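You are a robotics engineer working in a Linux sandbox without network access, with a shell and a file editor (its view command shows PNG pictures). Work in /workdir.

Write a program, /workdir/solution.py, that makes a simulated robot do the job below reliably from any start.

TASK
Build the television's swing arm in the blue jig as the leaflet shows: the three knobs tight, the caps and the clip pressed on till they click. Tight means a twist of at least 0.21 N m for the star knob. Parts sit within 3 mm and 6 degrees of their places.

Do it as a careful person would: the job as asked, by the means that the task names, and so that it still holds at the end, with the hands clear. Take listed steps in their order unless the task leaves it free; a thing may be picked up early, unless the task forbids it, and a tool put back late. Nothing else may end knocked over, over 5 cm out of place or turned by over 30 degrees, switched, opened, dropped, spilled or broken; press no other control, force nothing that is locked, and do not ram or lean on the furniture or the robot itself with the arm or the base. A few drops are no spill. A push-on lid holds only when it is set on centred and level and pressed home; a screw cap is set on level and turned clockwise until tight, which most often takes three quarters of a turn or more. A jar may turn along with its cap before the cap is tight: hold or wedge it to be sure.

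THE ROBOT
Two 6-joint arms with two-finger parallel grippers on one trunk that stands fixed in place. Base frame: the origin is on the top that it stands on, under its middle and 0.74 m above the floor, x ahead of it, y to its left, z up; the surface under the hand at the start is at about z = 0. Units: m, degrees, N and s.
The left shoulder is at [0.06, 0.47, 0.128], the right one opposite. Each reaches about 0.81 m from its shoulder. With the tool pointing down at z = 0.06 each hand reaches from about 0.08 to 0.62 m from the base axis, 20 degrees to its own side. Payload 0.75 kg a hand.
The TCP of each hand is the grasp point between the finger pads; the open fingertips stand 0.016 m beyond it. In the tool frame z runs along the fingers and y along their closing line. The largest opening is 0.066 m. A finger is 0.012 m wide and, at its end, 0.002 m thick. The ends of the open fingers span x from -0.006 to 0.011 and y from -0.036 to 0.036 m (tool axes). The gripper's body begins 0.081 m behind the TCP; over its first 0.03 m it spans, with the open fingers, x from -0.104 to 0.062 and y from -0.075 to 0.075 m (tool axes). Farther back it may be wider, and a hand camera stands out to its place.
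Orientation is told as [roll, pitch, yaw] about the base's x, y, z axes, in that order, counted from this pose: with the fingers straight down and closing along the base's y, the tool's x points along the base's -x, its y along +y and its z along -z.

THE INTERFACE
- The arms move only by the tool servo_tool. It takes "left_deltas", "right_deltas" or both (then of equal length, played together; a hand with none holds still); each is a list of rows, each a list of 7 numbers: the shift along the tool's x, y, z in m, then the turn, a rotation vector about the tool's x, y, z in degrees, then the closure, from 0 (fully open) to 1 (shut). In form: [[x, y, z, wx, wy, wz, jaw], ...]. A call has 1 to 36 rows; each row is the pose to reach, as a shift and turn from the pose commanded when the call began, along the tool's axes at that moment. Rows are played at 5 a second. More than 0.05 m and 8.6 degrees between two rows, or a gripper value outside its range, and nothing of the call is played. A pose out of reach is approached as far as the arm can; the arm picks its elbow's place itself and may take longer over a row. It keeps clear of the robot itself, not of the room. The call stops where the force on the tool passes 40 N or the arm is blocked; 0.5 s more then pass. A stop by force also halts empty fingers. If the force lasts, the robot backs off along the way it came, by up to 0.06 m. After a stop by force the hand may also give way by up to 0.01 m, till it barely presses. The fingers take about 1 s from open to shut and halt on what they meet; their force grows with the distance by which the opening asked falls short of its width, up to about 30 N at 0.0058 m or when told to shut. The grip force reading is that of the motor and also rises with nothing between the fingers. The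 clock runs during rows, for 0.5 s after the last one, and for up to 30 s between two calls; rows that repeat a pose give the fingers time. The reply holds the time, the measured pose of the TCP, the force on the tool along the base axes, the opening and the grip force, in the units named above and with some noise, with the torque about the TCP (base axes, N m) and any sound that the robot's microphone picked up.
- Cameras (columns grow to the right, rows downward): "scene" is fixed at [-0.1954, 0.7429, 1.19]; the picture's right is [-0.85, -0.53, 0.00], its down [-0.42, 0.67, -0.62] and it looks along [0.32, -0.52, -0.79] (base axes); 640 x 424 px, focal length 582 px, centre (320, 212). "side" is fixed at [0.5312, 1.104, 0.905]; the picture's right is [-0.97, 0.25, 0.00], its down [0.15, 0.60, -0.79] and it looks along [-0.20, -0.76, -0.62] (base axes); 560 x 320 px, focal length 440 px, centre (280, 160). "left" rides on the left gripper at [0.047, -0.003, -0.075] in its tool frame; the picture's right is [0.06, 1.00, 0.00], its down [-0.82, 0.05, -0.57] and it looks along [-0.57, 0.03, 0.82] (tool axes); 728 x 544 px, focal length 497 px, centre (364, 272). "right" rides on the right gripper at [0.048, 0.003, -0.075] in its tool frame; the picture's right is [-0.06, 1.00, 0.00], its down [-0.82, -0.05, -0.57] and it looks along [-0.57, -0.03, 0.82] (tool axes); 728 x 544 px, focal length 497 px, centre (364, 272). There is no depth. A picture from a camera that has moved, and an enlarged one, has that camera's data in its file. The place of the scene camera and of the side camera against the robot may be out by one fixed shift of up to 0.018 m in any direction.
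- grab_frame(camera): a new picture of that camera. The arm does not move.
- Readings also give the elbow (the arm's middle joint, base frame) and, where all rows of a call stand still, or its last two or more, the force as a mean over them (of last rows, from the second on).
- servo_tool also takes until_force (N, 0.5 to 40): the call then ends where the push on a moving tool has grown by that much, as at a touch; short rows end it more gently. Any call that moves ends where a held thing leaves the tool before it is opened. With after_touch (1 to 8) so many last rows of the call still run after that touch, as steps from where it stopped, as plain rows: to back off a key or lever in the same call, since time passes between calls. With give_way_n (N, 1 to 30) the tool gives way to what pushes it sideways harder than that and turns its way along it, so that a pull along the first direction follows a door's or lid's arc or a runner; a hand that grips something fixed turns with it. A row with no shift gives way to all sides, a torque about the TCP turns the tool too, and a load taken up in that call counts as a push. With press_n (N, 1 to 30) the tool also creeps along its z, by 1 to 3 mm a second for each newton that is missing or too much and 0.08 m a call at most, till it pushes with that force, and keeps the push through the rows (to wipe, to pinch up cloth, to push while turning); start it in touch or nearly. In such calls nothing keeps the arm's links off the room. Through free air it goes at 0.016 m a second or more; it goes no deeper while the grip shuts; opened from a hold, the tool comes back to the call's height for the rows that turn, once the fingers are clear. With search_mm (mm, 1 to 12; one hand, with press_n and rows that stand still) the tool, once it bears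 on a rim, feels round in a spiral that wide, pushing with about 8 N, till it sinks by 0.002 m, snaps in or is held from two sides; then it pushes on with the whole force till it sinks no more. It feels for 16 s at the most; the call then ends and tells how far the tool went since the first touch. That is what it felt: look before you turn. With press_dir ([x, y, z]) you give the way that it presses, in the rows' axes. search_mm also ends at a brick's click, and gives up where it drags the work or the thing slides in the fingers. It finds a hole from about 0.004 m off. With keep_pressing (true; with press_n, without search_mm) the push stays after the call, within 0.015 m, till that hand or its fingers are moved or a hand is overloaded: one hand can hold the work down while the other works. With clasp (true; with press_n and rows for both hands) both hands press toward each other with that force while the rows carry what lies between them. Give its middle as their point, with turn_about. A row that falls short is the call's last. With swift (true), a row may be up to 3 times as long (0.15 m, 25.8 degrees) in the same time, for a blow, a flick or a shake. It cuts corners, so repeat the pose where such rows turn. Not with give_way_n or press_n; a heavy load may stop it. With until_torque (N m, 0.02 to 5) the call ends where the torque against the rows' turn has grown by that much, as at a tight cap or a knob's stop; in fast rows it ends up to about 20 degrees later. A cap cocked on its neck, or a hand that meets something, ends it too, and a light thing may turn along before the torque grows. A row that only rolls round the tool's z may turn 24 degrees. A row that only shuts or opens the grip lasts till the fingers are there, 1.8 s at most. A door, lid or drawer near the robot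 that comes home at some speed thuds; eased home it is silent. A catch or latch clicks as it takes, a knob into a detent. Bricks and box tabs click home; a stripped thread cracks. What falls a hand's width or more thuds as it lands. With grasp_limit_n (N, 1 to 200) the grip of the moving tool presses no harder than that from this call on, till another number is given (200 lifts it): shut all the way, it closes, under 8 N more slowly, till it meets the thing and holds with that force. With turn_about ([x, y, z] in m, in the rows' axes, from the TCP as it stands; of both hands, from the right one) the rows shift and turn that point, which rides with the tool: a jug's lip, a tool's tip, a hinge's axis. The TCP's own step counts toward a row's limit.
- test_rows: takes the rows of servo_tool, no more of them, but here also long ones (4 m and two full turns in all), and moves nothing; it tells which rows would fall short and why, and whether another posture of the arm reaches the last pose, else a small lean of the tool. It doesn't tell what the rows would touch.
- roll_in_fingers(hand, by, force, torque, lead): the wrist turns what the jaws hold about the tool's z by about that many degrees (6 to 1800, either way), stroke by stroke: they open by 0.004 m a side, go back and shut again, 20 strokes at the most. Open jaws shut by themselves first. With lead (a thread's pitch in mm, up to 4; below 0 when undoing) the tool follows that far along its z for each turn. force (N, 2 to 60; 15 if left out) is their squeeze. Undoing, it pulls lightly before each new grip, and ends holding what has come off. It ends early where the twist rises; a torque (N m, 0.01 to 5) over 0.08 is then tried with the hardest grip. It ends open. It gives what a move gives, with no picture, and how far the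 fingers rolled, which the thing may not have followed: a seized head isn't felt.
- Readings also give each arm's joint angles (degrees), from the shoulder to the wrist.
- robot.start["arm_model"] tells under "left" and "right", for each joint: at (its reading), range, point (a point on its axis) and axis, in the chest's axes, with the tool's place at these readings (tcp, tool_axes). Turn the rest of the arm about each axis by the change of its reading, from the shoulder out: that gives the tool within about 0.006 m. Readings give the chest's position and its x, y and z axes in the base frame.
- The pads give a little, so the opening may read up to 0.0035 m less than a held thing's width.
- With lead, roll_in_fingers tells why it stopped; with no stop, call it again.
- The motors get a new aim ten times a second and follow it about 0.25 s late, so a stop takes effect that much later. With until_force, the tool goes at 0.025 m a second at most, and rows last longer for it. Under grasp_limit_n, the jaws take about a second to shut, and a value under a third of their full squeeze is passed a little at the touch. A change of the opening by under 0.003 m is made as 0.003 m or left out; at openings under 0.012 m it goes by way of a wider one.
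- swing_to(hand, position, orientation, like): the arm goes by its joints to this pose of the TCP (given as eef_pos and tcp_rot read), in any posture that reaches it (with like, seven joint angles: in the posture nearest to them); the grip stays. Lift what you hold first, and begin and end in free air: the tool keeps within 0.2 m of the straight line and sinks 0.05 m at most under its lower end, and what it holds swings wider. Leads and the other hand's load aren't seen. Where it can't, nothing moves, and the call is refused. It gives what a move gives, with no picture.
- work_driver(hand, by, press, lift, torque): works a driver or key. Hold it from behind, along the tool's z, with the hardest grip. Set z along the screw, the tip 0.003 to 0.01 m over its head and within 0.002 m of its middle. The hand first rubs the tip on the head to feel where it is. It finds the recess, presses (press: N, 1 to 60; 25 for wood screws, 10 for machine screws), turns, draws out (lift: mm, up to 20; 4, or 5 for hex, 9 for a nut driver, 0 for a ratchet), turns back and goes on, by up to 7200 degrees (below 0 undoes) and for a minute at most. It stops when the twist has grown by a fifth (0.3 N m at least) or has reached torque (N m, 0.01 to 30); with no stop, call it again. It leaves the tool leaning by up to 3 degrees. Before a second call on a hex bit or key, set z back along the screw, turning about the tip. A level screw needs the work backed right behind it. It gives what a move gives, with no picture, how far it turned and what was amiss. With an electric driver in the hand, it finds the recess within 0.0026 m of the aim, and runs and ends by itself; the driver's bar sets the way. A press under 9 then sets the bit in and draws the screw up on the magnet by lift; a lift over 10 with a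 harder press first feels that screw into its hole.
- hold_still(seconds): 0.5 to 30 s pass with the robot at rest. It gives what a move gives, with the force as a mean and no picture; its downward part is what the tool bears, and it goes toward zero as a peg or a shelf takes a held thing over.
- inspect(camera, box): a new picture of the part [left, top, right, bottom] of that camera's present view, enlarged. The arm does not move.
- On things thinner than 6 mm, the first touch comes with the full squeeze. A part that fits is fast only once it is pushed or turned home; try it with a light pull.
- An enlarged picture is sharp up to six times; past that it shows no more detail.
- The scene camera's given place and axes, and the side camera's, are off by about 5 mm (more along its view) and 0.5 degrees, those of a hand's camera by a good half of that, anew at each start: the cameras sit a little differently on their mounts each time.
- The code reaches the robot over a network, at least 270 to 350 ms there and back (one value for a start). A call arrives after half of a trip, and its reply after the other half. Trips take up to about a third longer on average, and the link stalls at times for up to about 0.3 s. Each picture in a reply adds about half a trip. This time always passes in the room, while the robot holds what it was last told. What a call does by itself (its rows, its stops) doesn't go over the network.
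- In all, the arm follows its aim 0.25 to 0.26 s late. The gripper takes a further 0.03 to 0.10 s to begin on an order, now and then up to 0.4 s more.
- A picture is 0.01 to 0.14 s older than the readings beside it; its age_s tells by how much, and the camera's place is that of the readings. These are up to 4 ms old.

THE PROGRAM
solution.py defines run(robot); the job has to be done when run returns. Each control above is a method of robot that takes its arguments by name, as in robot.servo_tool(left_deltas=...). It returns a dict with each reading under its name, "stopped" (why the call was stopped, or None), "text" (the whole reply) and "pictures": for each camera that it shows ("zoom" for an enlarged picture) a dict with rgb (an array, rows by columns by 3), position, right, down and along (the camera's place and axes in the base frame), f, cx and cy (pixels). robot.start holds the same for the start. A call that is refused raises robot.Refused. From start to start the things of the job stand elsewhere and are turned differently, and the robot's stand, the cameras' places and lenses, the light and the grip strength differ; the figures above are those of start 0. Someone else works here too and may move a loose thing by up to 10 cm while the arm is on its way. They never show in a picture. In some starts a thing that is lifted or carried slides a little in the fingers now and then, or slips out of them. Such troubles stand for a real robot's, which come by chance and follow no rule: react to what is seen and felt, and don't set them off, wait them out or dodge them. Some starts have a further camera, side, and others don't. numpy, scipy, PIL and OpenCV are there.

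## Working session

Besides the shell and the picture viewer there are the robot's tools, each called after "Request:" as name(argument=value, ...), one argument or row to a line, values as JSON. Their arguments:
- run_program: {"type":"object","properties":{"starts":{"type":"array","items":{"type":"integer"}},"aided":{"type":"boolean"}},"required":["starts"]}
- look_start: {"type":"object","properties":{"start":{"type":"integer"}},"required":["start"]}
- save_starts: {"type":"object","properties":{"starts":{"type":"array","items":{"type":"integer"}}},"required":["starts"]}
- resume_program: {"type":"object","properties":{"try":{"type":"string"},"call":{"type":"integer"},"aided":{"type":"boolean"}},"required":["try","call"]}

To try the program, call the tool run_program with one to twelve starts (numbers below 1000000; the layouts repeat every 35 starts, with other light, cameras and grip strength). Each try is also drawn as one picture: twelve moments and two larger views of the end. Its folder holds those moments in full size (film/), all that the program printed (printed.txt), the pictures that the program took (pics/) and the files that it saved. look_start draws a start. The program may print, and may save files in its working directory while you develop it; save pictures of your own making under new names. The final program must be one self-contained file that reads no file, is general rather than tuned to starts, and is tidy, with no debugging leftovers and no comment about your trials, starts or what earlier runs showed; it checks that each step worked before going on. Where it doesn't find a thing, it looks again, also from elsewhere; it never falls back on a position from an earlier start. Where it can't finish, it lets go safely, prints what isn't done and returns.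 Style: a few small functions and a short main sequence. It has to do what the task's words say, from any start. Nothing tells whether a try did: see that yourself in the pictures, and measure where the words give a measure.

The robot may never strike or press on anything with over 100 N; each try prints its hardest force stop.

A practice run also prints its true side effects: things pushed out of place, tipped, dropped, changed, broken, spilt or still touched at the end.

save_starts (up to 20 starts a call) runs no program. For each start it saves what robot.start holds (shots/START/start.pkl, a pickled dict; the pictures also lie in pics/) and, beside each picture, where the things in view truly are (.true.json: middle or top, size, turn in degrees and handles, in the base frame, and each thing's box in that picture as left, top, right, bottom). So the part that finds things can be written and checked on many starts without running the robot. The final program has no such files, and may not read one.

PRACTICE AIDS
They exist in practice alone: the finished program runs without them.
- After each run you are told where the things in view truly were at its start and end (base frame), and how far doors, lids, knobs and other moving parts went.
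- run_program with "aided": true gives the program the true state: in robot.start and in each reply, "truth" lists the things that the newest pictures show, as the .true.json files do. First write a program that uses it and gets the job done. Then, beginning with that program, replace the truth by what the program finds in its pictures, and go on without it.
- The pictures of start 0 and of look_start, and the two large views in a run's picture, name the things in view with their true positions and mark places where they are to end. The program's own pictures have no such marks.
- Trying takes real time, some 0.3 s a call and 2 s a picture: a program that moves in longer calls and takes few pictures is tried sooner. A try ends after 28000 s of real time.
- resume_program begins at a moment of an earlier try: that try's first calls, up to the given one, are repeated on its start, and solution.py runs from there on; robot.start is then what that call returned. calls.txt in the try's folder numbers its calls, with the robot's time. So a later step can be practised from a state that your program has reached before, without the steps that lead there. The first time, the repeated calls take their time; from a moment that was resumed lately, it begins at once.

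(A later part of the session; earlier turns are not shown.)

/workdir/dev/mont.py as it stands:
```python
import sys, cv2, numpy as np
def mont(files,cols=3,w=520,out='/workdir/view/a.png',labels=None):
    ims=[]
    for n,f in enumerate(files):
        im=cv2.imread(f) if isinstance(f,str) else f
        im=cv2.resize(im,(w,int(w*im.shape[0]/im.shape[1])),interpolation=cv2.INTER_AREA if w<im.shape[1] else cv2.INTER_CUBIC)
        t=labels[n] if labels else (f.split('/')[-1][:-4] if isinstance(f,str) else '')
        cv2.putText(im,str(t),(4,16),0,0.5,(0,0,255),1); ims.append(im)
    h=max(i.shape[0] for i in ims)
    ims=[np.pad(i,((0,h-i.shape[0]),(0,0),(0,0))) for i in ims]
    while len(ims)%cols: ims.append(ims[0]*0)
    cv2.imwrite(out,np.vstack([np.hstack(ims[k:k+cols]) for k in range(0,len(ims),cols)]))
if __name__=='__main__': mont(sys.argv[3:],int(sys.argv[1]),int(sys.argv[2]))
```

View /workdir/view/a.png

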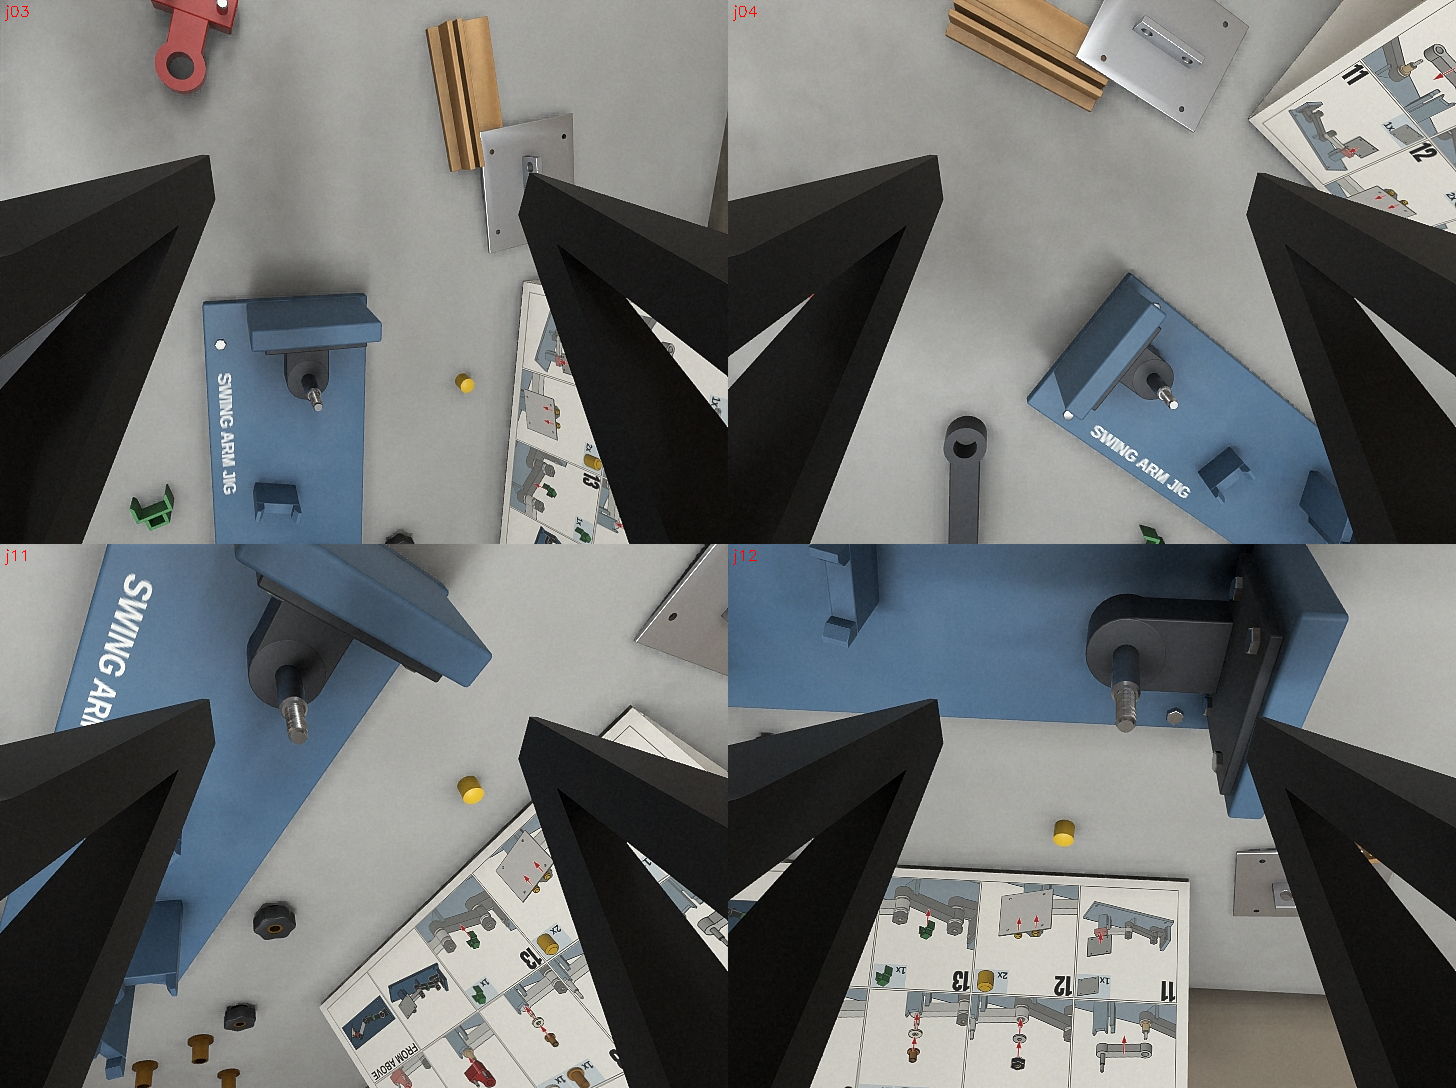

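```bash
cd /workdir && cat > dev/base.py <<'EOF'
import time, pickle
import numpy as np, cv2
from scipy.spatial.transform import Rotation as Rot
np.set_printoptions(suppress=True,linewidth=200)
R0=np.diag([-1.,1,-1])
def rot(ax,*a): return Rot.from_euler(ax,a if len(a)>1 else a[0],degrees=True).as_matrix()
def rpy(r,p,y): return rot('xyz',r,p,y)@R0
def pose(p=(0,0,0),R=np.eye(3)):
    T=np.eye(4); T[:3,:3]=R; T[:3,3]=p; return T
inv=np.linalg.inv
FL=np.array([[0,0,1.],[0,1,0],[-1,0,0]])
SH={'left':np.array([0.06,0.47,0.128]),'right':np.array([0.06,-0.47,0.128])}
UA=np.array([0.05955,0,0.3]); FA=0.3; HL=0.1997
def chain(side,q):
    A=rot('z',q[0]); B=A@rot('y',q[1]); C=A@rot('y',q[1]+q[2]-90); D=C@rot('x',q[3]); E=D@rot('y',q[4]); R=E@rot('x',q[5])@FL
    s=SH[side]; e=s+B@UA; w=e+FA*C[:,0]; p=w+HL*R[:,2]
    ax=np.array([A[:,2],A[:,1],A[:,1],C[:,0],D[:,1],E[:,0]]); pts=np.array([s,s,e,w,w,w])
    return pose(p,R),np.vstack([np.cross(ax,p-pts).T,ax.T])
def fk(side,q): return chain(side,q)[0]
def ik(side,T):
    w=T[:3,3]-HL*T[:3,2]-SH[side]; r=np.hypot(*w[:2]); d=np.linalg.norm(w); u=np.linalg.norm(UA); k=np.degrees(np.arctan2(UA[0],UA[2]))
    if d>u+FA-1e-4: return None
    q1=np.degrees(np.arctan2(w[1],w[0]))
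    q2=np.degrees(np.arctan2(r,w[2])-np.arccos((u*u+d*d-FA*FA)/(2*u*d)))-k
    q3=180-np.degrees(np.arccos((u*u+FA*FA-d*d)/(2*u*FA)))+k
    M=(rot('z',q1)@rot('y',q2+q3-90)).T@T[:3,:3]@FL.T
    return np.r_[q1,q2,q3,Rot.from_matrix(M).as_euler('XYX',degrees=True)]
LO=np.array([-170,-100,22,-170,8,-172]); HI=np.array([170,67,170,170,123,172])
def ok(side,T):
    q=ik(side,T); return q is not None and (q>LO).all() and (q<HI).all()
LOG=[]
def strip(r):
    d={k:v for k,v in r.items() if k not in('pictures','text')}
    d['pictures']={c:{k:v for k,v in p.items() if k!='rgb'} for c,p in r.get('pictures',{}).items()}
    return d
def read(r,side): return pose(r[side+'_eef_pos'],rpy(*r[side+'_tcp_rot']))
class Arm:
    jaw=0
    def __init__(s,robot,side):
        s.robot,s.side=robot,side; s.take(robot.start); s.cmd=s.T.copy()
    def take(s,r):
        s.r=r; s.T=read(r,s.side); s.F=np.array(r[s.side+'_ft_force']); s.w=r[s.side+'_width']
    def play(s,Ts,**kw):
        while Ts:
            part,Ts=Ts[:22],Ts[22:]
            rows=[]
            for T in part:
                D=inv(s.cmd)@T; rows.append([*map(float,D[:3,3]),*map(float,Rot.from_matrix(D[:3,:3]).as_rotvec(degrees=True)),s.jaw])
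            r=s.robot.servo_tool(**{s.side+'_deltas':rows},**kw); s.take(r); s.cmd=part[-1]
            LOG.append(('mv',s.side,s.cmd,strip(r)))
            if r['stopped']: print('STOP',r['stopped'])
        return r
    def goq(s,q,hold=0):
        q0=ik(s.side,s.cmd); Ts=[fk(s.side,q0+(q-q0)*t) for t in np.linspace(0,1,11)]
        n=int(np.ceil(10*max(max(np.linalg.norm(a[:3,3]-b[:3,3])/0.04,np.degrees(Rot.from_matrix(a[:3,:3].T@b[:3,:3]).magnitude())/7.5) for a,b in zip(Ts,Ts[1:]))+1e-6))
        Ts=[fk(s.side,q0+(q-q0)*k/n) for k in range(1,n+1)]
        return s.play(Ts+Ts[-1:]*hold)
    def go(s,T,hold=0): return s.goq(ik(s.side,T),hold)
    def snap(s,name):
        r=s.robot.grab_frame(camera=s.side)
        cv2.imwrite(name+'.png',r['pictures'][s.side]['rgb'][...,::-1])
        LOG.append(('snap',s.side,name,strip(s.r),strip(r),s.cmd))
        return r
def proj(c,P):
    d=np.array(P,float)-c['position']; z=d@c['along']
    return np.stack([c['cx']+c['f']*(d@c['right'])/z,c['cy']+c['f']*(d@c['down'])/z],-1)
def zoom(robot,cam,P,size,name):
    c=robot.start['pictures'][cam]; u,v=proj(c,P); h=size*c['f']/((np.array(P)-c['position'])@c['along'])/2
    H,W=c['rgb'].shape[:2]
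    try: r=robot.inspect(camera=cam,box=[int(max(0,u-h*1.4)),int(max(0,v-h)),int(min(W,u+h*1.4)),int(min(H,v+h))])
    except robot.Refused as e: print('refused',e); return
    cv2.imwrite(name+'.png',r['pictures']['zoom']['rgb'][...,::-1]); LOG.append(('zoom',cam,name,strip(r)))
def save(robot): pickle.dump((strip(robot.start),LOG),open('log.pkl','wb'))
EOF
cat > solution.py <<'EOF'
import sys; sys.path.insert(0,'/workdir/dev')
from base import *
def run(robot):
    L=Arm(robot,'left'); R=Arm(robot,'right'); rng=np.random.default_rng(1)
    for A in (L,R): A.cmd[:3,:3]=R0
    park={'left':pose([0.15,0.75,0.25],rpy(0,0,70)),'right':pose([0.2,-0.68,0.25],rpy(0,0,-50))}
    for yaw in (0,90):
        L.go(pose([0.35,0.3,0.25],rpy(0,0,yaw)))
        for c in ('scene','side'): zoom(robot,c,[0.35,0.3,0.36],0.24,'g_%s%d'%(c,yaw))
    L.go(park['left']); R.go(park['right'])
    for c in ('scene','side'):
        for k,(P,s) in enumerate([([0.32,0.1,0.03],0.15),([0.32,-0.12,0.03],0.15),([0.32,0,0.0],0.3),([0.6,-0.1,0.12],0.35),([0.35,-0.45,0],0.3),([0.3,0.3,0],0.35)]): zoom(robot,c,P,s,'z_%s%d'%(c,k))
    for A,sg in ((L,1),(R,-1)):
        k=0
        A.go(pose([0.3,0.3*sg,0.25],R0))
        while k<36:
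            p=np.array([rng.uniform(0.17,0.42),sg*rng.uniform(-0.08,0.25 if k<22 else 0.5),rng.uniform(0.15,0.28)])
            tgt=np.array([0.6,-0.08]) if k%3 else np.array([0.36,0])
            yaw=np.degrees(np.arctan2(*(tgt-p[:2])[::-1]))+rng.uniform(-15,15)
            T=pose(p,rpy(rng.uniform(-12,12)*(k%2),rng.uniform(-25,20)*(k%2),yaw))
            if not ok(A.side,T): continue
            A.go(T,hold=1); A.snap('%s%02d'%(A.side,k)); k+=1
        A.go(pose([0.33,0.12*sg,0.15],rpy(0,0,-20*sg)),hold=2)
        if sg>0:
            q=ik(A.side,A.cmd)
            for d in [1]*6+[-1]*12+[1]*10+[0,0]:
                q=q+d*np.array([.15,.15,.15,.3,.3,.4]); A.goq(q)
        for j in (0.25,0.5,0.75,1):
            A.jaw=j; A.play([A.cmd]*3); A.snap('f%s%d'%(A.side,j*100)); print(j,A.w)
        A.jaw=0
        A.go(pose([0.3,0.3*sg,0.25],R0)); A.go(park[A.side])
    save(robot)
EOF
python3 -c "
import sys; sys.path.insert(0,'dev')
from base import *
for i in (0,3,9):
  s=pickle.load(open(f'shots/{i}/start.pkl','rb'))
  for side in SH: print(ik(side,read(s,side)).round(2), s['arm_model'][side]['at'])
"
```

```text
[-62.34  34.47  32.47   0.01 113.73 -62.34] [62.3, 34.55, 0.0, 32.31, 0.06, 113.89, 62.24]
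[ 8.84 -1.24 85.22 -0.11 96.64  8.73] [8.79, -1.27, 0.0, 85.26, -0.09, 96.68, 8.68]
[ -0.02 -19.29  90.92   0.   108.77   0.08] [-0.07, -19.27, 0.0, 90.89, 0.03, 108.87, -0.22]
[ 35.94 -11.2   79.32  -0.01 112.39  35.83] [35.96, -11.23, 0.0, 79.35, -0.04, 112.41, 35.8]
[-62.03  31.43  37.83   0.07 111.5  -62.01] [62.01, 31.46, 0.0, 37.76, 0.0, 111.54, 61.94]
[39.37  3.15 79.96  0.01 97.53 39.37] [39.38, 3.14, 0.0, 79.95, 0.01, 97.56, 39.33]
```

Request:
run_program(
  starts=[3,7],
  aided=true,
)

```text
start 3: the program ran to its end; ended at 329 s after 218 calls; force stops 0; side effects: none; picture: runs/007_start3/film.png
truly, at the start (base frame, m): nylon washer middle [0.255, -0.441, 0.02], turned 74.0 degrees; flanged bush middle [0.427, -0.522, 0.012], turned 40.0 degrees; long arm middle [0.144, 0.049, 0.035], turned -144.0 degrees; steel washer middle [0.317, -0.458, 0.02], turned 74.0 degrees; nylon washer middle [0.237, -0.502, 0.02], turned 74.0 degrees; flanged bush middle [0.465, -0.45, 0.012], turned 78.0 degrees; short arm middle [0.106, 0.242, 0.035], turned 77.0 degrees; steel washer middle [0.299, -0.52, 0.02], turned 74.0 degrees; nylon washer middle [0.22, -0.564, 0.02], turned 74.0 degrees; flanged bush middle [0.535, -0.541, 0.012], turned -115.0 degrees; swivel head middle [0.255, 0.27, 0.02], turned 75.0 degrees; steel washer middle [0.282, -0.581, 0.02], turned 74.0 degrees; television plate middle [0.553, 0.167, 0.017], turned 105.0 degrees; star knob middle [0.214, -0.243, 0.009], turned 88.0 degrees; star knob middle [0.436, -0.207, 0.009], turned 148.0 degrees; star knob middle [0.478, -0.374, 0.009], turned 167.0 degrees
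truly, at the end (base frame, m): nylon washer middle [0.255, -0.441, 0.02], turned 74.0 degrees; flanged bush middle [0.427, -0.522, 0.012], turned 40.0 degrees; long arm middle [0.144, 0.049, 0.035], turned -144.0 degrees; steel washer middle [0.317, -0.458, 0.02], turned 74.0 degrees; nylon washer middle [0.237, -0.502, 0.02], turned 74.0 degrees; flanged bush middle [0.465, -0.45, 0.012], turned 78.0 degrees; short arm middle [0.106, 0.242, 0.035], turned 77.0 degrees; steel washer middle [0.299, -0.52, 0.02], turned 74.0 degrees; nylon washer middle [0.22, -0.564, 0.02], turned 74.0 degrees; flanged bush middle [0.535, -0.541, 0.012], turned -115.0 degrees; swivel head middle [0.255, 0.27, 0.02], turned 75.0 degrees; steel washer middle [0.282, -0.581, 0.02], turned 74.0 degrees; television plate middle [0.553, 0.167, 0.017], turned 105.0 degrees; star knob middle [0.214, -0.243, 0.009], turned 88.0 degrees; star knob middle [0.436, -0.207, 0.009], turned 148.0 degrees; star knob middle [0.478, -0.374, 0.009], turned 167.0 degrees
0.25 0.0499
0.5 0.0329
0.75 0.017
1 0.0
0.25 0.0499
0.5 0.0329
0.75 0.017
1 0.0

start 7: the program ran to its end; ended at 326 s after 218 calls; force stops 1, the hardest at 40 N; side effects: none; picture: runs/007_start7/film.png
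truly, at the start (base frame, m): nylon washer middle [0.213, -0.214, 0.02], turned 97.0 degrees; flanged bush middle [0.483, -0.358, 0.012], turned -113.0 degrees; long arm middle [0.339, 0.34, 0.035], turned 6.0 degrees; steel washer middle [0.277, -0.207, 0.02], turned 97.0 degrees; nylon washer middle [0.221, -0.278, 0.02], turned 97.0 degrees; flanged bush middle [0.463, -0.04, 0.012], turned 67.0 degrees; short arm middle [0.109, 0.26, 0.035], turned -85.0 degrees; steel washer middle [0.285, -0.27, 0.02], turned 97.0 degrees; nylon washer middle [0.229, -0.341, 0.02], turned 97.0 degrees; flanged bush middle [0.425, -0.131, 0.012], turned -23.0 degrees; swivel head middle [0.535, 0.4, 0.02], turned -56.0 degrees; steel washer middle [0.292, -0.334, 0.02], turned 97.0 degrees; television plate middle [0.425, 0.207, 0.013], turned -94.0 degrees; star knob middle [0.39, -0.07, 0.009], turned 95.0 degrees; star knob middle [0.43, -0.201, 0.009], turned 65.0 degrees; star knob middle [0.096, -0.207, 0.009], turned 138.0 degrees
truly, at the end (base frame, m): nylon washer middle [0.213, -0.214, 0.02], turned 97.0 degrees; flanged bush middle [0.483, -0.358, 0.012], turned -113.0 degrees; long arm middle [0.339, 0.34, 0.035], turned 6.0 degrees; steel washer middle [0.277, -0.207, 0.02], turned 97.0 degrees; nylon washer middle [0.221, -0.278, 0.02], turned 97.0 degrees; flanged bush middle [0.463, -0.04, 0.012], turned 67.0 degrees; short arm middle [0.109, 0.26, 0.035], turned -85.0 degrees; steel washer middle [0.285, -0.27, 0.02], turned 97.0 degrees; nylon washer middle [0.229, -0.341, 0.02], turned 97.0 degrees; flanged bush middle [0.425, -0.131, 0.012], turned -23.0 degrees; swivel head middle [0.535, 0.4, 0.02], turned -56.0 degrees; steel washer middle [0.292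, -0.334, 0.02], turned 97.0 degrees; television plate middle [0.425, 0.207, 0.013], turned -94.0 degrees; star knob middle [0.39, -0.07, 0.009], turned 95.0 degrees; star knob middle [0.43, -0.201, 0.009], turned 65.0 degrees; star knob middle [0.096, -0.207, 0.009], turned 138.0 degrees
STOP stopped in row 10 (right hand): the force on the tool passed its limit at 40 N (the readings are from after the stop); the commanded pose is now the measured one
0.25 0.0501
0.5 0.033
0.75 0.0171
1 0.0
0.25 0.0501
0.5 0.033
0.75 0.0171
1 0.0
```

```bash
cd /workdir && ls -l --time-style=full-iso runs/007_start*/{solution.py,log.pkl} | cut -c35-; python3 -c "
import sys; sys.path.insert(0,'dev')
from base import *
s,L=pickle.load(open('runs/007_start7/log.pkl','rb'))
M=[l for l in L if l[0]=='mv']
for i,l in enumerate(M):
    if l[3]['stopped']: print(M[i-1][2][:3,3],l[2][:3,3],{k:v for k,v in l[3].items() if k.startswith('right')})
s,L=pickle.load(open('runs/007_start3/log.pkl','rb'))
M=[l for l in L if l[0]=='mv' and l[1]=='left']
pq=None
for l in M[30:75]:
    qc=ik('left',l[2]); q=ik('left',read(l[3],'left')); J=chain('left',q)[1]; tau=J.T@np.r_[l[3]['left_ft_force'],l[3]['left_moment']]
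    if pq is not None: print(''.join('+' if d>0 else '-' for d in qc-pq),(q-qc).round(2),tau.round(2))
    pq=qc
"; python3 dev/mont.py 2 640 runs/007_start3/g_*.png
```

```text
27-01-02 23:59:46.847539035 +0000 runs/007_start3/log.pkl
27-01-02 23:56:41.423536942 +0000 runs/007_start3/solution.py
27-01-02 23:59:43.283538864 +0000 runs/007_start7/log.pkl
27-01-02 23:56:41.646662805 +0000 runs/007_start7/solution.py
[0.15 0.75 0.25] [ 0.2  -0.68  0.25] {'right_eef_pos': [0.2533, -0.636, 0.2608], 'right_tcp_rot': [1.7, -0.3, -31.1], 'right_ft_force': [-7.0, 4.6, -8.3], 'right_moment': [-0.15, -0.25, 0.01], 'right_width': 0.066, 'right_grasp_force': 0.0, 'right_joint angles': [-42.0, -19.4, 0.0, 103.7, 1.7, 95.7, -10.7], 'right_elbow': [0.0282, -0.4411, 0.431], "right joints allow a turn about the tool's z of": [180.0, -160.0]}
+-+--+ [-0.17  1.38 -0.34  0.36  0.62 -0.03] [ 0.45  0.01 -3.54 -0.43 -2.06 -0.03]
-+-++- [-0.05 -0.28  0.56  0.16  0.14  0.05] [0.43 0.81 3.75 0.16 1.95 0.01]
-+-++- [ 0.03  0.66 -0.34 -0.24  0.64  0.46] [ 2.59  2.62  4.92 -0.06  4.17  0.02]
+-+--+ [-0.39  1.15 -0.65  0.39  0.92 -0.51] [-0.22 -0.18 -3.2  -0.07 -1.54  0.01]
-+-+-- [ 0.12 -0.26  0.29 -0.32  0.87  0.67] [ 0.67  0.55  3.35 -0.23  2.21 -0.02]
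++--++ [-0.34 -0.24  0.51  0.34  0.09  0.08] [-0.35  0.84  4.07 -0.11  2.01  0.01]
++---+ [-0.31 -0.26  0.23  0.49  0.33 -0.44] [-0.97 -0.2   1.58 -0.06  1.56 -0.01]
--++-- [ 0.03  1.28 -0.17  0.01  0.41  0.31] [ 0.4   0.17 -3.52  0.16 -2.18  0.02]
++-+++ [-0.07 -0.09  0.28 -0.2   0.12  0.03] [-0.18  0.41  3.52 -0.34  1.57  0.01]
-+---- [ 0.03 -0.04  0.36  0.2   0.87  0.2 ] [0.2  1.14 4.22 0.22 2.89 0.03]
++++++ [-0.15 -0.24  0.34  0.26  0.12 -0.19] [-0.03 -0.39  1.22  0.03  1.05 -0.  ]
++++++ [-0.2  -0.16  0.12 -0.07  0.1   0.03] [-0.47 -1.   -0.03 -0.25  0.21 -0.03]
++++++ [-0.36 -0.1  -0.12  0.13  0.21 -0.35] [ 0.34 -1.17 -0.55  0.05 -0.08 -0.  ]
++++++ [-0.14 -0.14 -0.21 -0.13  0.09  0.02] [-0.04 -1.39 -0.77 -0.07 -0.14 -0.05]
++++++ [-0.3  -0.19 -0.   -0.02  0.03 -0.34] [-0.4  -1.97 -1.84 -0.27 -0.47 -0.04]
++++++ [-0.37 -0.15 -0.03  0.11  0.1  -0.31] [-0.3  -1.16 -1.49 -0.23 -0.64 -0.04]
------ [-0.24  0.16  0.01  0.44  0.5   0.07] [0.44 0.34 2.72 0.21 1.64 0.02]
------ [-0.09  0.27  0.22  0.14  0.79  0.26] [-0.17  0.68  2.49 -0.03  1.78  0.01]
------ [0.05 0.4  0.32 0.3  0.75 0.16] [-0.    1.46  3.8   0.05  2.3  -0.01]
------ [-0.05  0.55  0.22  0.08  0.78  0.18] [0.23 0.55 1.39 0.19 1.02 0.02]
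------ [ 0.02  0.66  0.38  0.39  0.67 -0.01] [0.18 1.63 3.3  0.2  1.92 0.08]
------ [0.07 0.85 0.21 0.14 0.79 0.36] [0.12 1.32 2.38 0.15 1.39 0.02]
------ [0.   0.96 0.2  0.38 0.79 0.15] [0.46 2.14 3.33 0.33 1.61 0.04]
------ [0.   1.1  0.37 0.19 0.9  0.27] [0.3  1.78 2.69 0.23 1.41 0.04]
------ [-0.09  1.28  0.25  0.42  0.79  0.14] [-0.49  1.85  2.46 -0.13  1.15  0.06]
------ [0.07 1.5  0.23 0.13 0.81 0.24] [0.   1.74 1.66 0.09 0.61 0.01]
------ [ 0.    1.61  0.13  0.38  0.75 -0.07] [0.24 1.5  0.99 0.2  0.24 0.04]
------ [0.09 1.74 0.16 0.18 0.84 0.26] [0.09 2.28 2.03 0.19 0.52 0.04]
++++++ [-0.1   1.63 -0.05  0.28  0.34 -0.24] [ 0.1   1.87  0.51  0.01 -0.76  0.04]
++++++ [-0.28  1.45 -0.14  0.31  0.25 -0.33] [ 0.01  0.64 -1.34 -0.11 -1.6   0.01]
++++++ [-0.28  1.31 -0.24  0.    0.61 -0.09] [-0.45  1.46  1.16 -0.15 -0.08 -0.01]
++++++ [-0.33  1.15 -0.1   0.04  0.26 -0.44] [-0.49 -0.82 -3.4  -0.36 -1.99 -0.05]
++++++ [-0.3   1.01 -0.23  0.02  0.24 -0.2 ] [-0.21  0.34 -0.54 -0.25 -0.83 -0.08]
++++++ [-0.34  0.88 -0.38  0.13  0.42 -0.05] [-0.28 -0.08 -0.64 -0.22 -0.69 -0.05]
++++++ [-0.42  0.65 -0.3   0.18  0.17 -0.44] [-0.3  -1.49 -2.57 -0.23 -1.39 -0.03]
++++++ [-0.19  0.53 -0.2  -0.04 -0.14  0.03] [-0.28 -1.   -2.4  -0.24 -1.51 -0.04]
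++++++ [-0.28  0.42 -0.42 -0.08  0.34 -0.24] [-0.2  -1.32 -1.45 -0.06 -0.67 -0.03]
++++++ [-0.41  0.24 -0.25  0.1   0.13 -0.28] [-0.38 -1.65 -2.32 -0.29 -1.18 -0.03]
------ [-0.4   0.25 -0.27  0.1   0.13 -0.27] [-0.3  -1.33 -1.53 -0.23 -0.65 -0.02]
------ [-0.4   0.25 -0.27  0.1   0.13 -0.27] [-0.05 -1.09 -1.48 -0.11 -0.72 -0.03]
------ [-0.23  0.31 -0.35  0.06  0.24 -0.09] [-0.36 -1.23 -2.19 -0.13 -1.19 -0.06]
------ [-0.24  0.27 -0.23  0.06  0.16 -0.1 ] [-0.46 -1.62 -2.24 -0.2  -1.01 -0.01]
------ [-0.24  0.27 -0.23  0.06  0.16 -0.1 ] [-0.08 -0.81 -0.33  0.   -0.07 -0.02]
------ [-0.24  0.27 -0.23  0.06  0.16 -0.1 ] [-0.2  -0.57 -0.3  -0.07 -0.19  0.  ]
```

View /workdir/view/a.png

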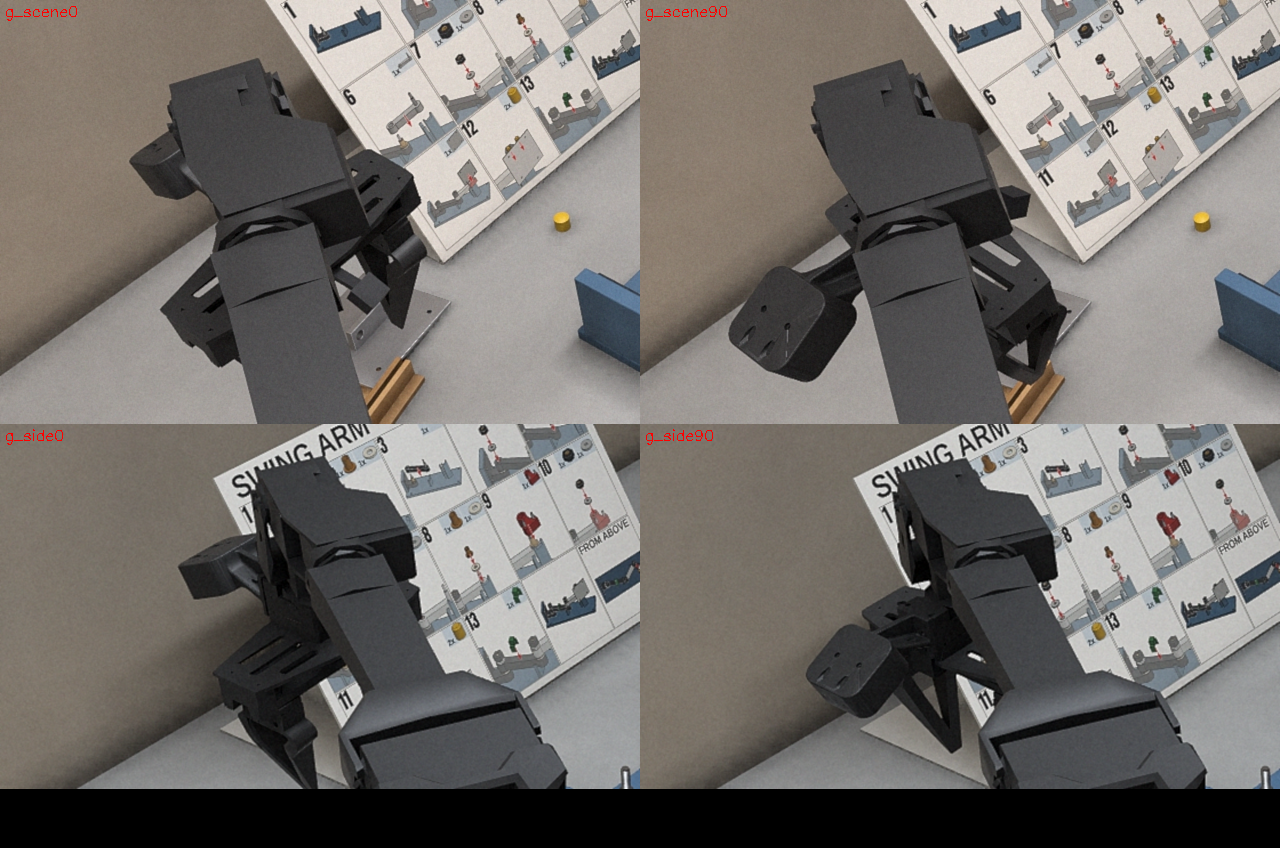

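```bash
cd /workdir && python3 dev/mont.py 2 800 runs/007_start7/z_scene{0,1}.png runs/007_start7/z_side{0,1}.png
```

```text
(no output)
```

View /workdir/view/a.png

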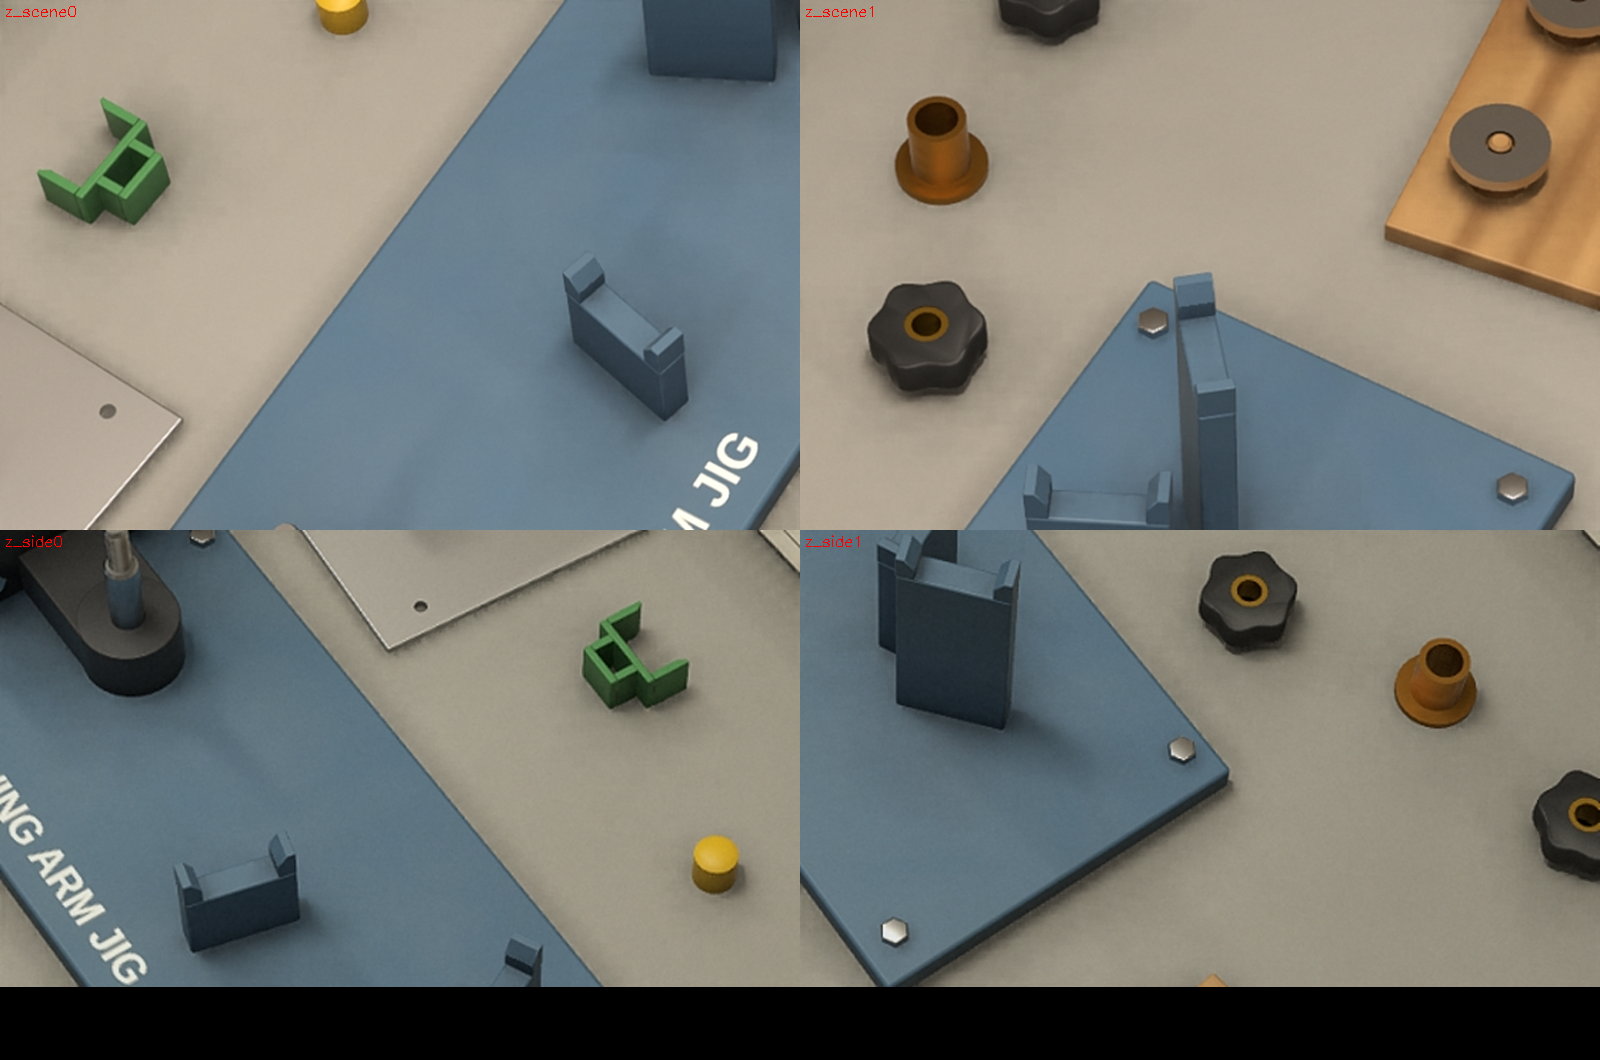

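```bash
cd /workdir
python3 - <<'EOF'
s=open('/workdir/dev/base.py').read()
s=s.replace("if r['stopped']: print('STOP',r['stopped'])","if r['stopped']: print('STOP',r['stopped']); s.cmd=s.T.copy(); break")
s=s.replace("def go(s,T,hold=0): return s.goq(ik(s.side,T),hold)","""def go(s,T,hold=0):
        for _ in range(3):
            r=s.goq(ik(s.side,T),hold)
            if not r['stopped']: return r""").replace("/0.04,","/0.03,")
open('/workdir/dev/base.py','w').write(s)
EOF
cat > solution.py <<'EOF'
import sys; sys.path.insert(0,'/workdir/dev')
from base import *
def run(robot):
    L=Arm(robot,'left'); R=Arm(robot,'right')
    for A in (L,R): A.cmd[:3,:3]=R0
    park={'left':pose([0.15,0.78,0.25],rpy(0,0,70)),'right':pose([0.25,-0.68,0.25],rpy(0,0,-50))}
    L.go(park['left']); R.go(park['right'])
    th={t['name'].replace(' ','_'):np.array(t['centre']) for t in robot.start['truth'][::-1]}
    th['clip']=np.array([0.45,0.095,0.006]); th['cap']=np.array([0.425,0.02,0.007]); th['rack']=np.array([0.46,0.41,0.01])
    th['post']=np.array([0.285,0.2,0.04]); th['cr1']=np.array([0.275,0.09,0.03]); th['cr2']=np.array([0.31,-0.03,0.05])
    for n,P in th.items():
        for c in ('scene','side'): zoom(robot,c,P,0.2 if 'arm' in n or 'plate' in n or n=='rack' else 0.13,'z_%s_%s'%(n,c))
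    for n,P in th.items():
        A=L if P[1]>0 else R
        az=np.degrees(np.arctan2(*(P-SH[A.side])[1::-1]))
        if A is R: L.go(pose([0.3,0.4,0.25],R0))
        else: R.go(pose([0.3,-0.4,0.25],R0))
        big='arm' in n or 'plate' in n or n in('rack','cr2')
        for k,yaw in enumerate((-130,0,130)):
            Rm=rpy(0,0,az+yaw); z=0.17 if big else 0.12 if n in('post','cr1') else 0.085
            p=np.r_[P[:2],z]+Rm[:,0]*(0.06 if big else 0.02)
            if (p-Rm[:,0]*0.12)[0]>0.54 and abs(p[1]+0.1)<0.35: continue
            T=pose(p,Rm); U=pose([*p[:2],0.18],Rm)
            if not(ok(A.side,T) and ok(A.side,U)): continue
            A.go(U); A.go(T,hold=1); A.snap('h_%s_%d'%(n,k)); A.go(U)
    L.go(pose([0.3,0.4,0.25],R0))
    R.go(pose([0.38,-0.17,0.2],rpy(0,-10,0)),hold=2); R.snap('leaf')
    for k,b in enumerate(([200,60,500,280],[200,200,500,420])):
        cv2.imwrite('leaf%d.png'%k,robot.inspect(camera='right',box=b)['pictures']['zoom']['rgb'][::-1,::-1,::-1])
    R.go(pose([0.38,-0.07,0.2],rpy(0,-10,0)),hold=2); R.snap('leafb')
    cv2.imwrite('leaf2.png',robot.inspect(camera='right',box=[200,150,540,400])['pictures']['zoom']['rgb'][::-1,::-1,::-1])
    save(robot)
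EOF
```

```text
(no output)
```

Request:
run_program(
  starts=[7],
  aided=true,
)

```text
start 7: the program ran to its end; ended at 398 s after 210 calls; force stops 3, the hardest at 40 N; side effects: none; picture: runs/008_start7/film.png
truly, at the start (base frame, m): nylon washer middle [0.213, -0.214, 0.02], turned 97.0 degrees; flanged bush middle [0.483, -0.358, 0.012], turned -113.0 degrees; long arm middle [0.339, 0.34, 0.035], turned 6.0 degrees; steel washer middle [0.277, -0.207, 0.02], turned 97.0 degrees; nylon washer middle [0.221, -0.278, 0.02], turned 97.0 degrees; flanged bush middle [0.463, -0.04, 0.012], turned 67.0 degrees; short arm middle [0.109, 0.26, 0.035], turned -85.0 degrees; steel washer middle [0.285, -0.27, 0.02], turned 97.0 degrees; nylon washer middle [0.229, -0.341, 0.02], turned 97.0 degrees; flanged bush middle [0.425, -0.131, 0.012], turned -23.0 degrees; swivel head middle [0.535, 0.4, 0.02], turned -56.0 degrees; steel washer middle [0.292, -0.334, 0.02], turned 97.0 degrees; television plate middle [0.425, 0.207, 0.013], turned -94.0 degrees; star knob middle [0.39, -0.07, 0.009], turned 95.0 degrees; star knob middle [0.43, -0.201, 0.009], turned 65.0 degrees; star knob middle [0.096, -0.207, 0.009], turned 138.0 degrees
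truly, at the end (base frame, m): nylon washer middle [0.213, -0.214, 0.02], turned 97.0 degrees; flanged bush middle [0.483, -0.358, 0.012], turned -113.0 degrees; long arm middle [0.339, 0.34, 0.035], turned 6.0 degrees; steel washer middle [0.277, -0.207, 0.02], turned 97.0 degrees; nylon washer middle [0.221, -0.278, 0.02], turned 97.0 degrees; flanged bush middle [0.463, -0.04, 0.012], turned 67.0 degrees; short arm middle [0.109, 0.26, 0.035], turned -85.0 degrees; steel washer middle [0.285, -0.27, 0.02], turned 97.0 degrees; nylon washer middle [0.229, -0.341, 0.02], turned 97.0 degrees; flanged bush middle [0.425, -0.131, 0.012], turned -23.0 degrees; swivel head middle [0.535, 0.4, 0.02], turned -56.0 degrees; steel washer middle [0.292, -0.334, 0.02], turned 97.0 degrees; television plate middle [0.425, 0.207, 0.013], turned -94.0 degrees; star knob middle [0.39, -0.07, 0.009], turned 95.0 degrees; star knob middle [0.43, -0.201, 0.009], turned 65.0 degrees; star knob middle [0.096, -0.207, 0.009], turned 138.0 degrees
STOP stopped in row 11 (right hand): the force on the tool passed its limit at 40 N (the readings are from after the stop); the commanded pose is now the measured one
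STOP stopped in row 3 (right hand): the force on the tool passed its limit at 40 N (the readings are from after the stop); the commanded pose is now the measured one
STOP stopped in row 3 (right hand): the force on the tool passed its limit at 40 N (the readings are from after the stop); the commanded pose is now the measured one
```

```bash
cd /workdir && ls runs/008_start7/*.png | xargs -n1 basename | tr '\n' ' '; python3 dev/mont.py 2 728 runs/008_start7/leaf{0,1,2}.png runs/008_start7/z_rack_side.png
```

```text
film.png h_clip_1.png h_cr1_0.png h_cr1_1.png h_cr1_2.png h_cr2_0.png h_cr2_1.png h_cr2_2.png h_flanged_bush_0.png h_flanged_bush_2.png h_long_arm_0.png h_long_arm_1.png h_long_arm_2.png h_nylon_washer_0.png h_nylon_washer_1.png h_nylon_washer_2.png h_post_0.png h_post_1.png h_post_2.png h_rack_0.png h_rack_1.png h_rack_2.png h_short_arm_0.png h_short_arm_1.png h_short_arm_2.png h_star_knob_0.png h_star_knob_1.png h_star_knob_2.png h_steel_washer_0.png h_steel_washer_1.png h_steel_washer_2.png h_swivel_head_0.png h_swivel_head_1.png h_swivel_head_2.png h_television_plate_0.png h_television_plate_1.png h_television_plate_2.png leaf.png leaf0.png leaf1.png leaf2.png leafb.png z_cap_scene.png z_cap_side.png z_clip_scene.png z_clip_side.png z_cr1_scene.png z_cr1_side.png z_cr2_scene.png z_cr2_side.png z_flanged_bush_scene.png z_flanged_bush_side.png z_long_arm_scene.png z_long_arm_side.png z_nylon_washer_scene.png z_nylon_washer_side.png z_post_scene.png z_post_side.png z_rack_scene.png z_rack_side.png z_short_arm_scene.png z_short_arm_side.png z_star_knob_scene.png z_star_knob_side.png z_steel_washer_scene.png z_steel_washer_side.png z_swivel_head_scene.png z_swivel_head_side.png z_television_plate_scene.png z_television_plate_side.png 
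```

View /workdir/view/a.png

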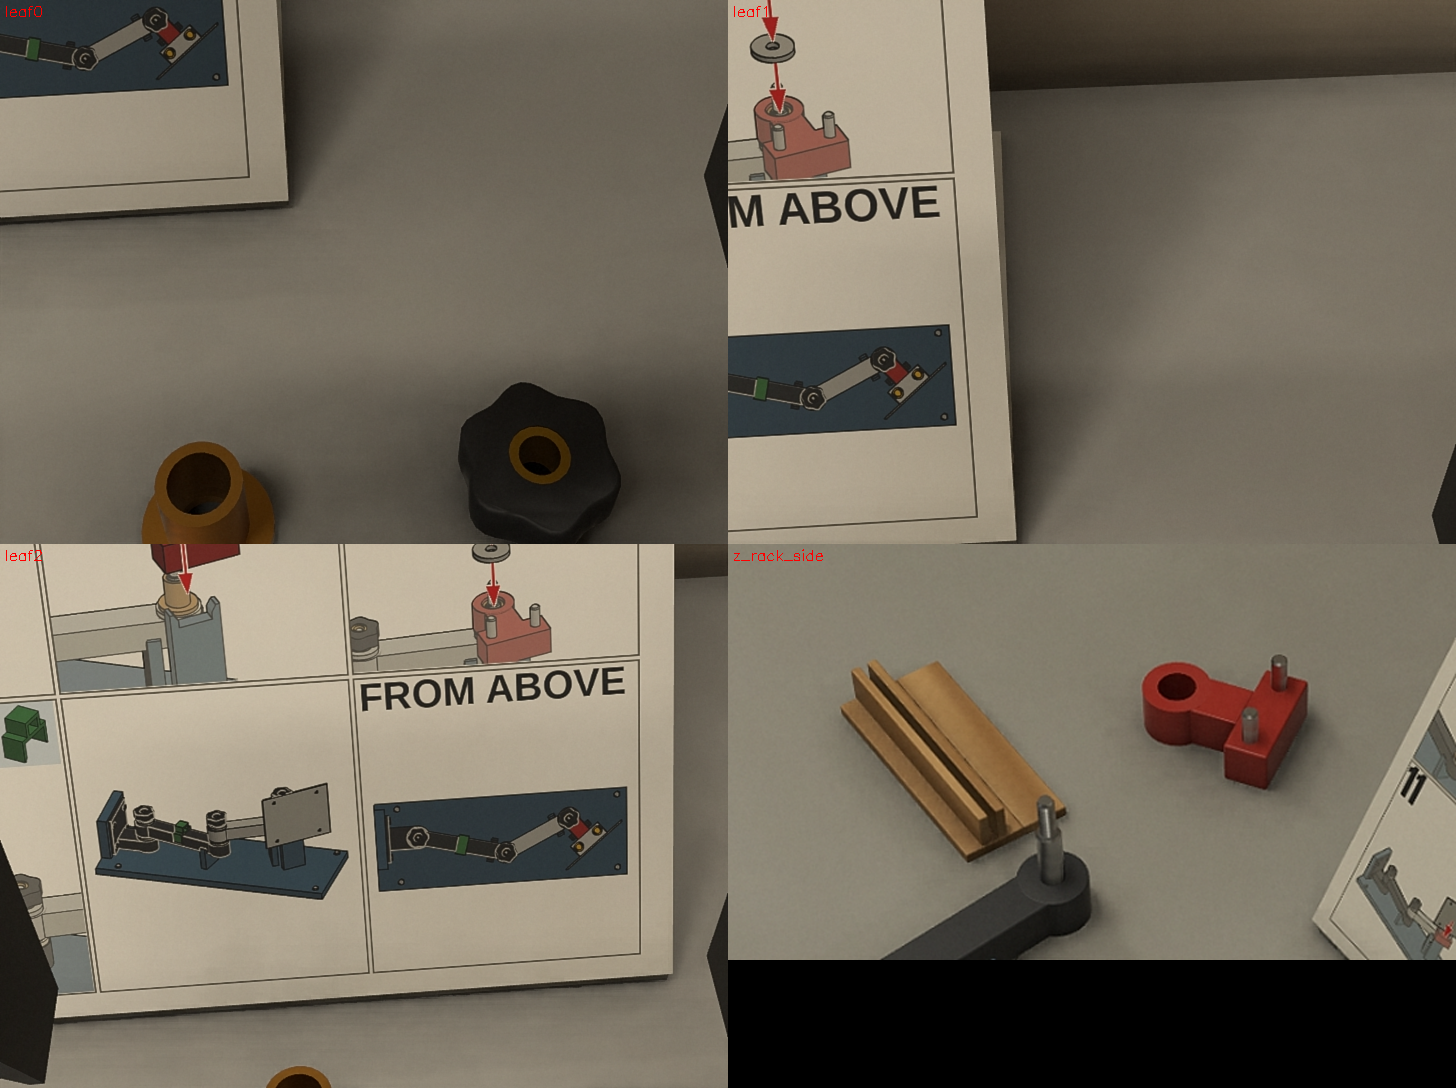

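```bash
cd /workdir && cd runs/008_start7 && python3 ../../dev/mont.py 3 560 h_clip_1.png h_long_arm_1.png h_short_arm_1.png h_swivel_head_1.png h_television_plate_1.png h_steel_washer_1.png h_nylon_washer_0.png h_post_1.png h_cr2_1.png
```

```text
(no output)
```

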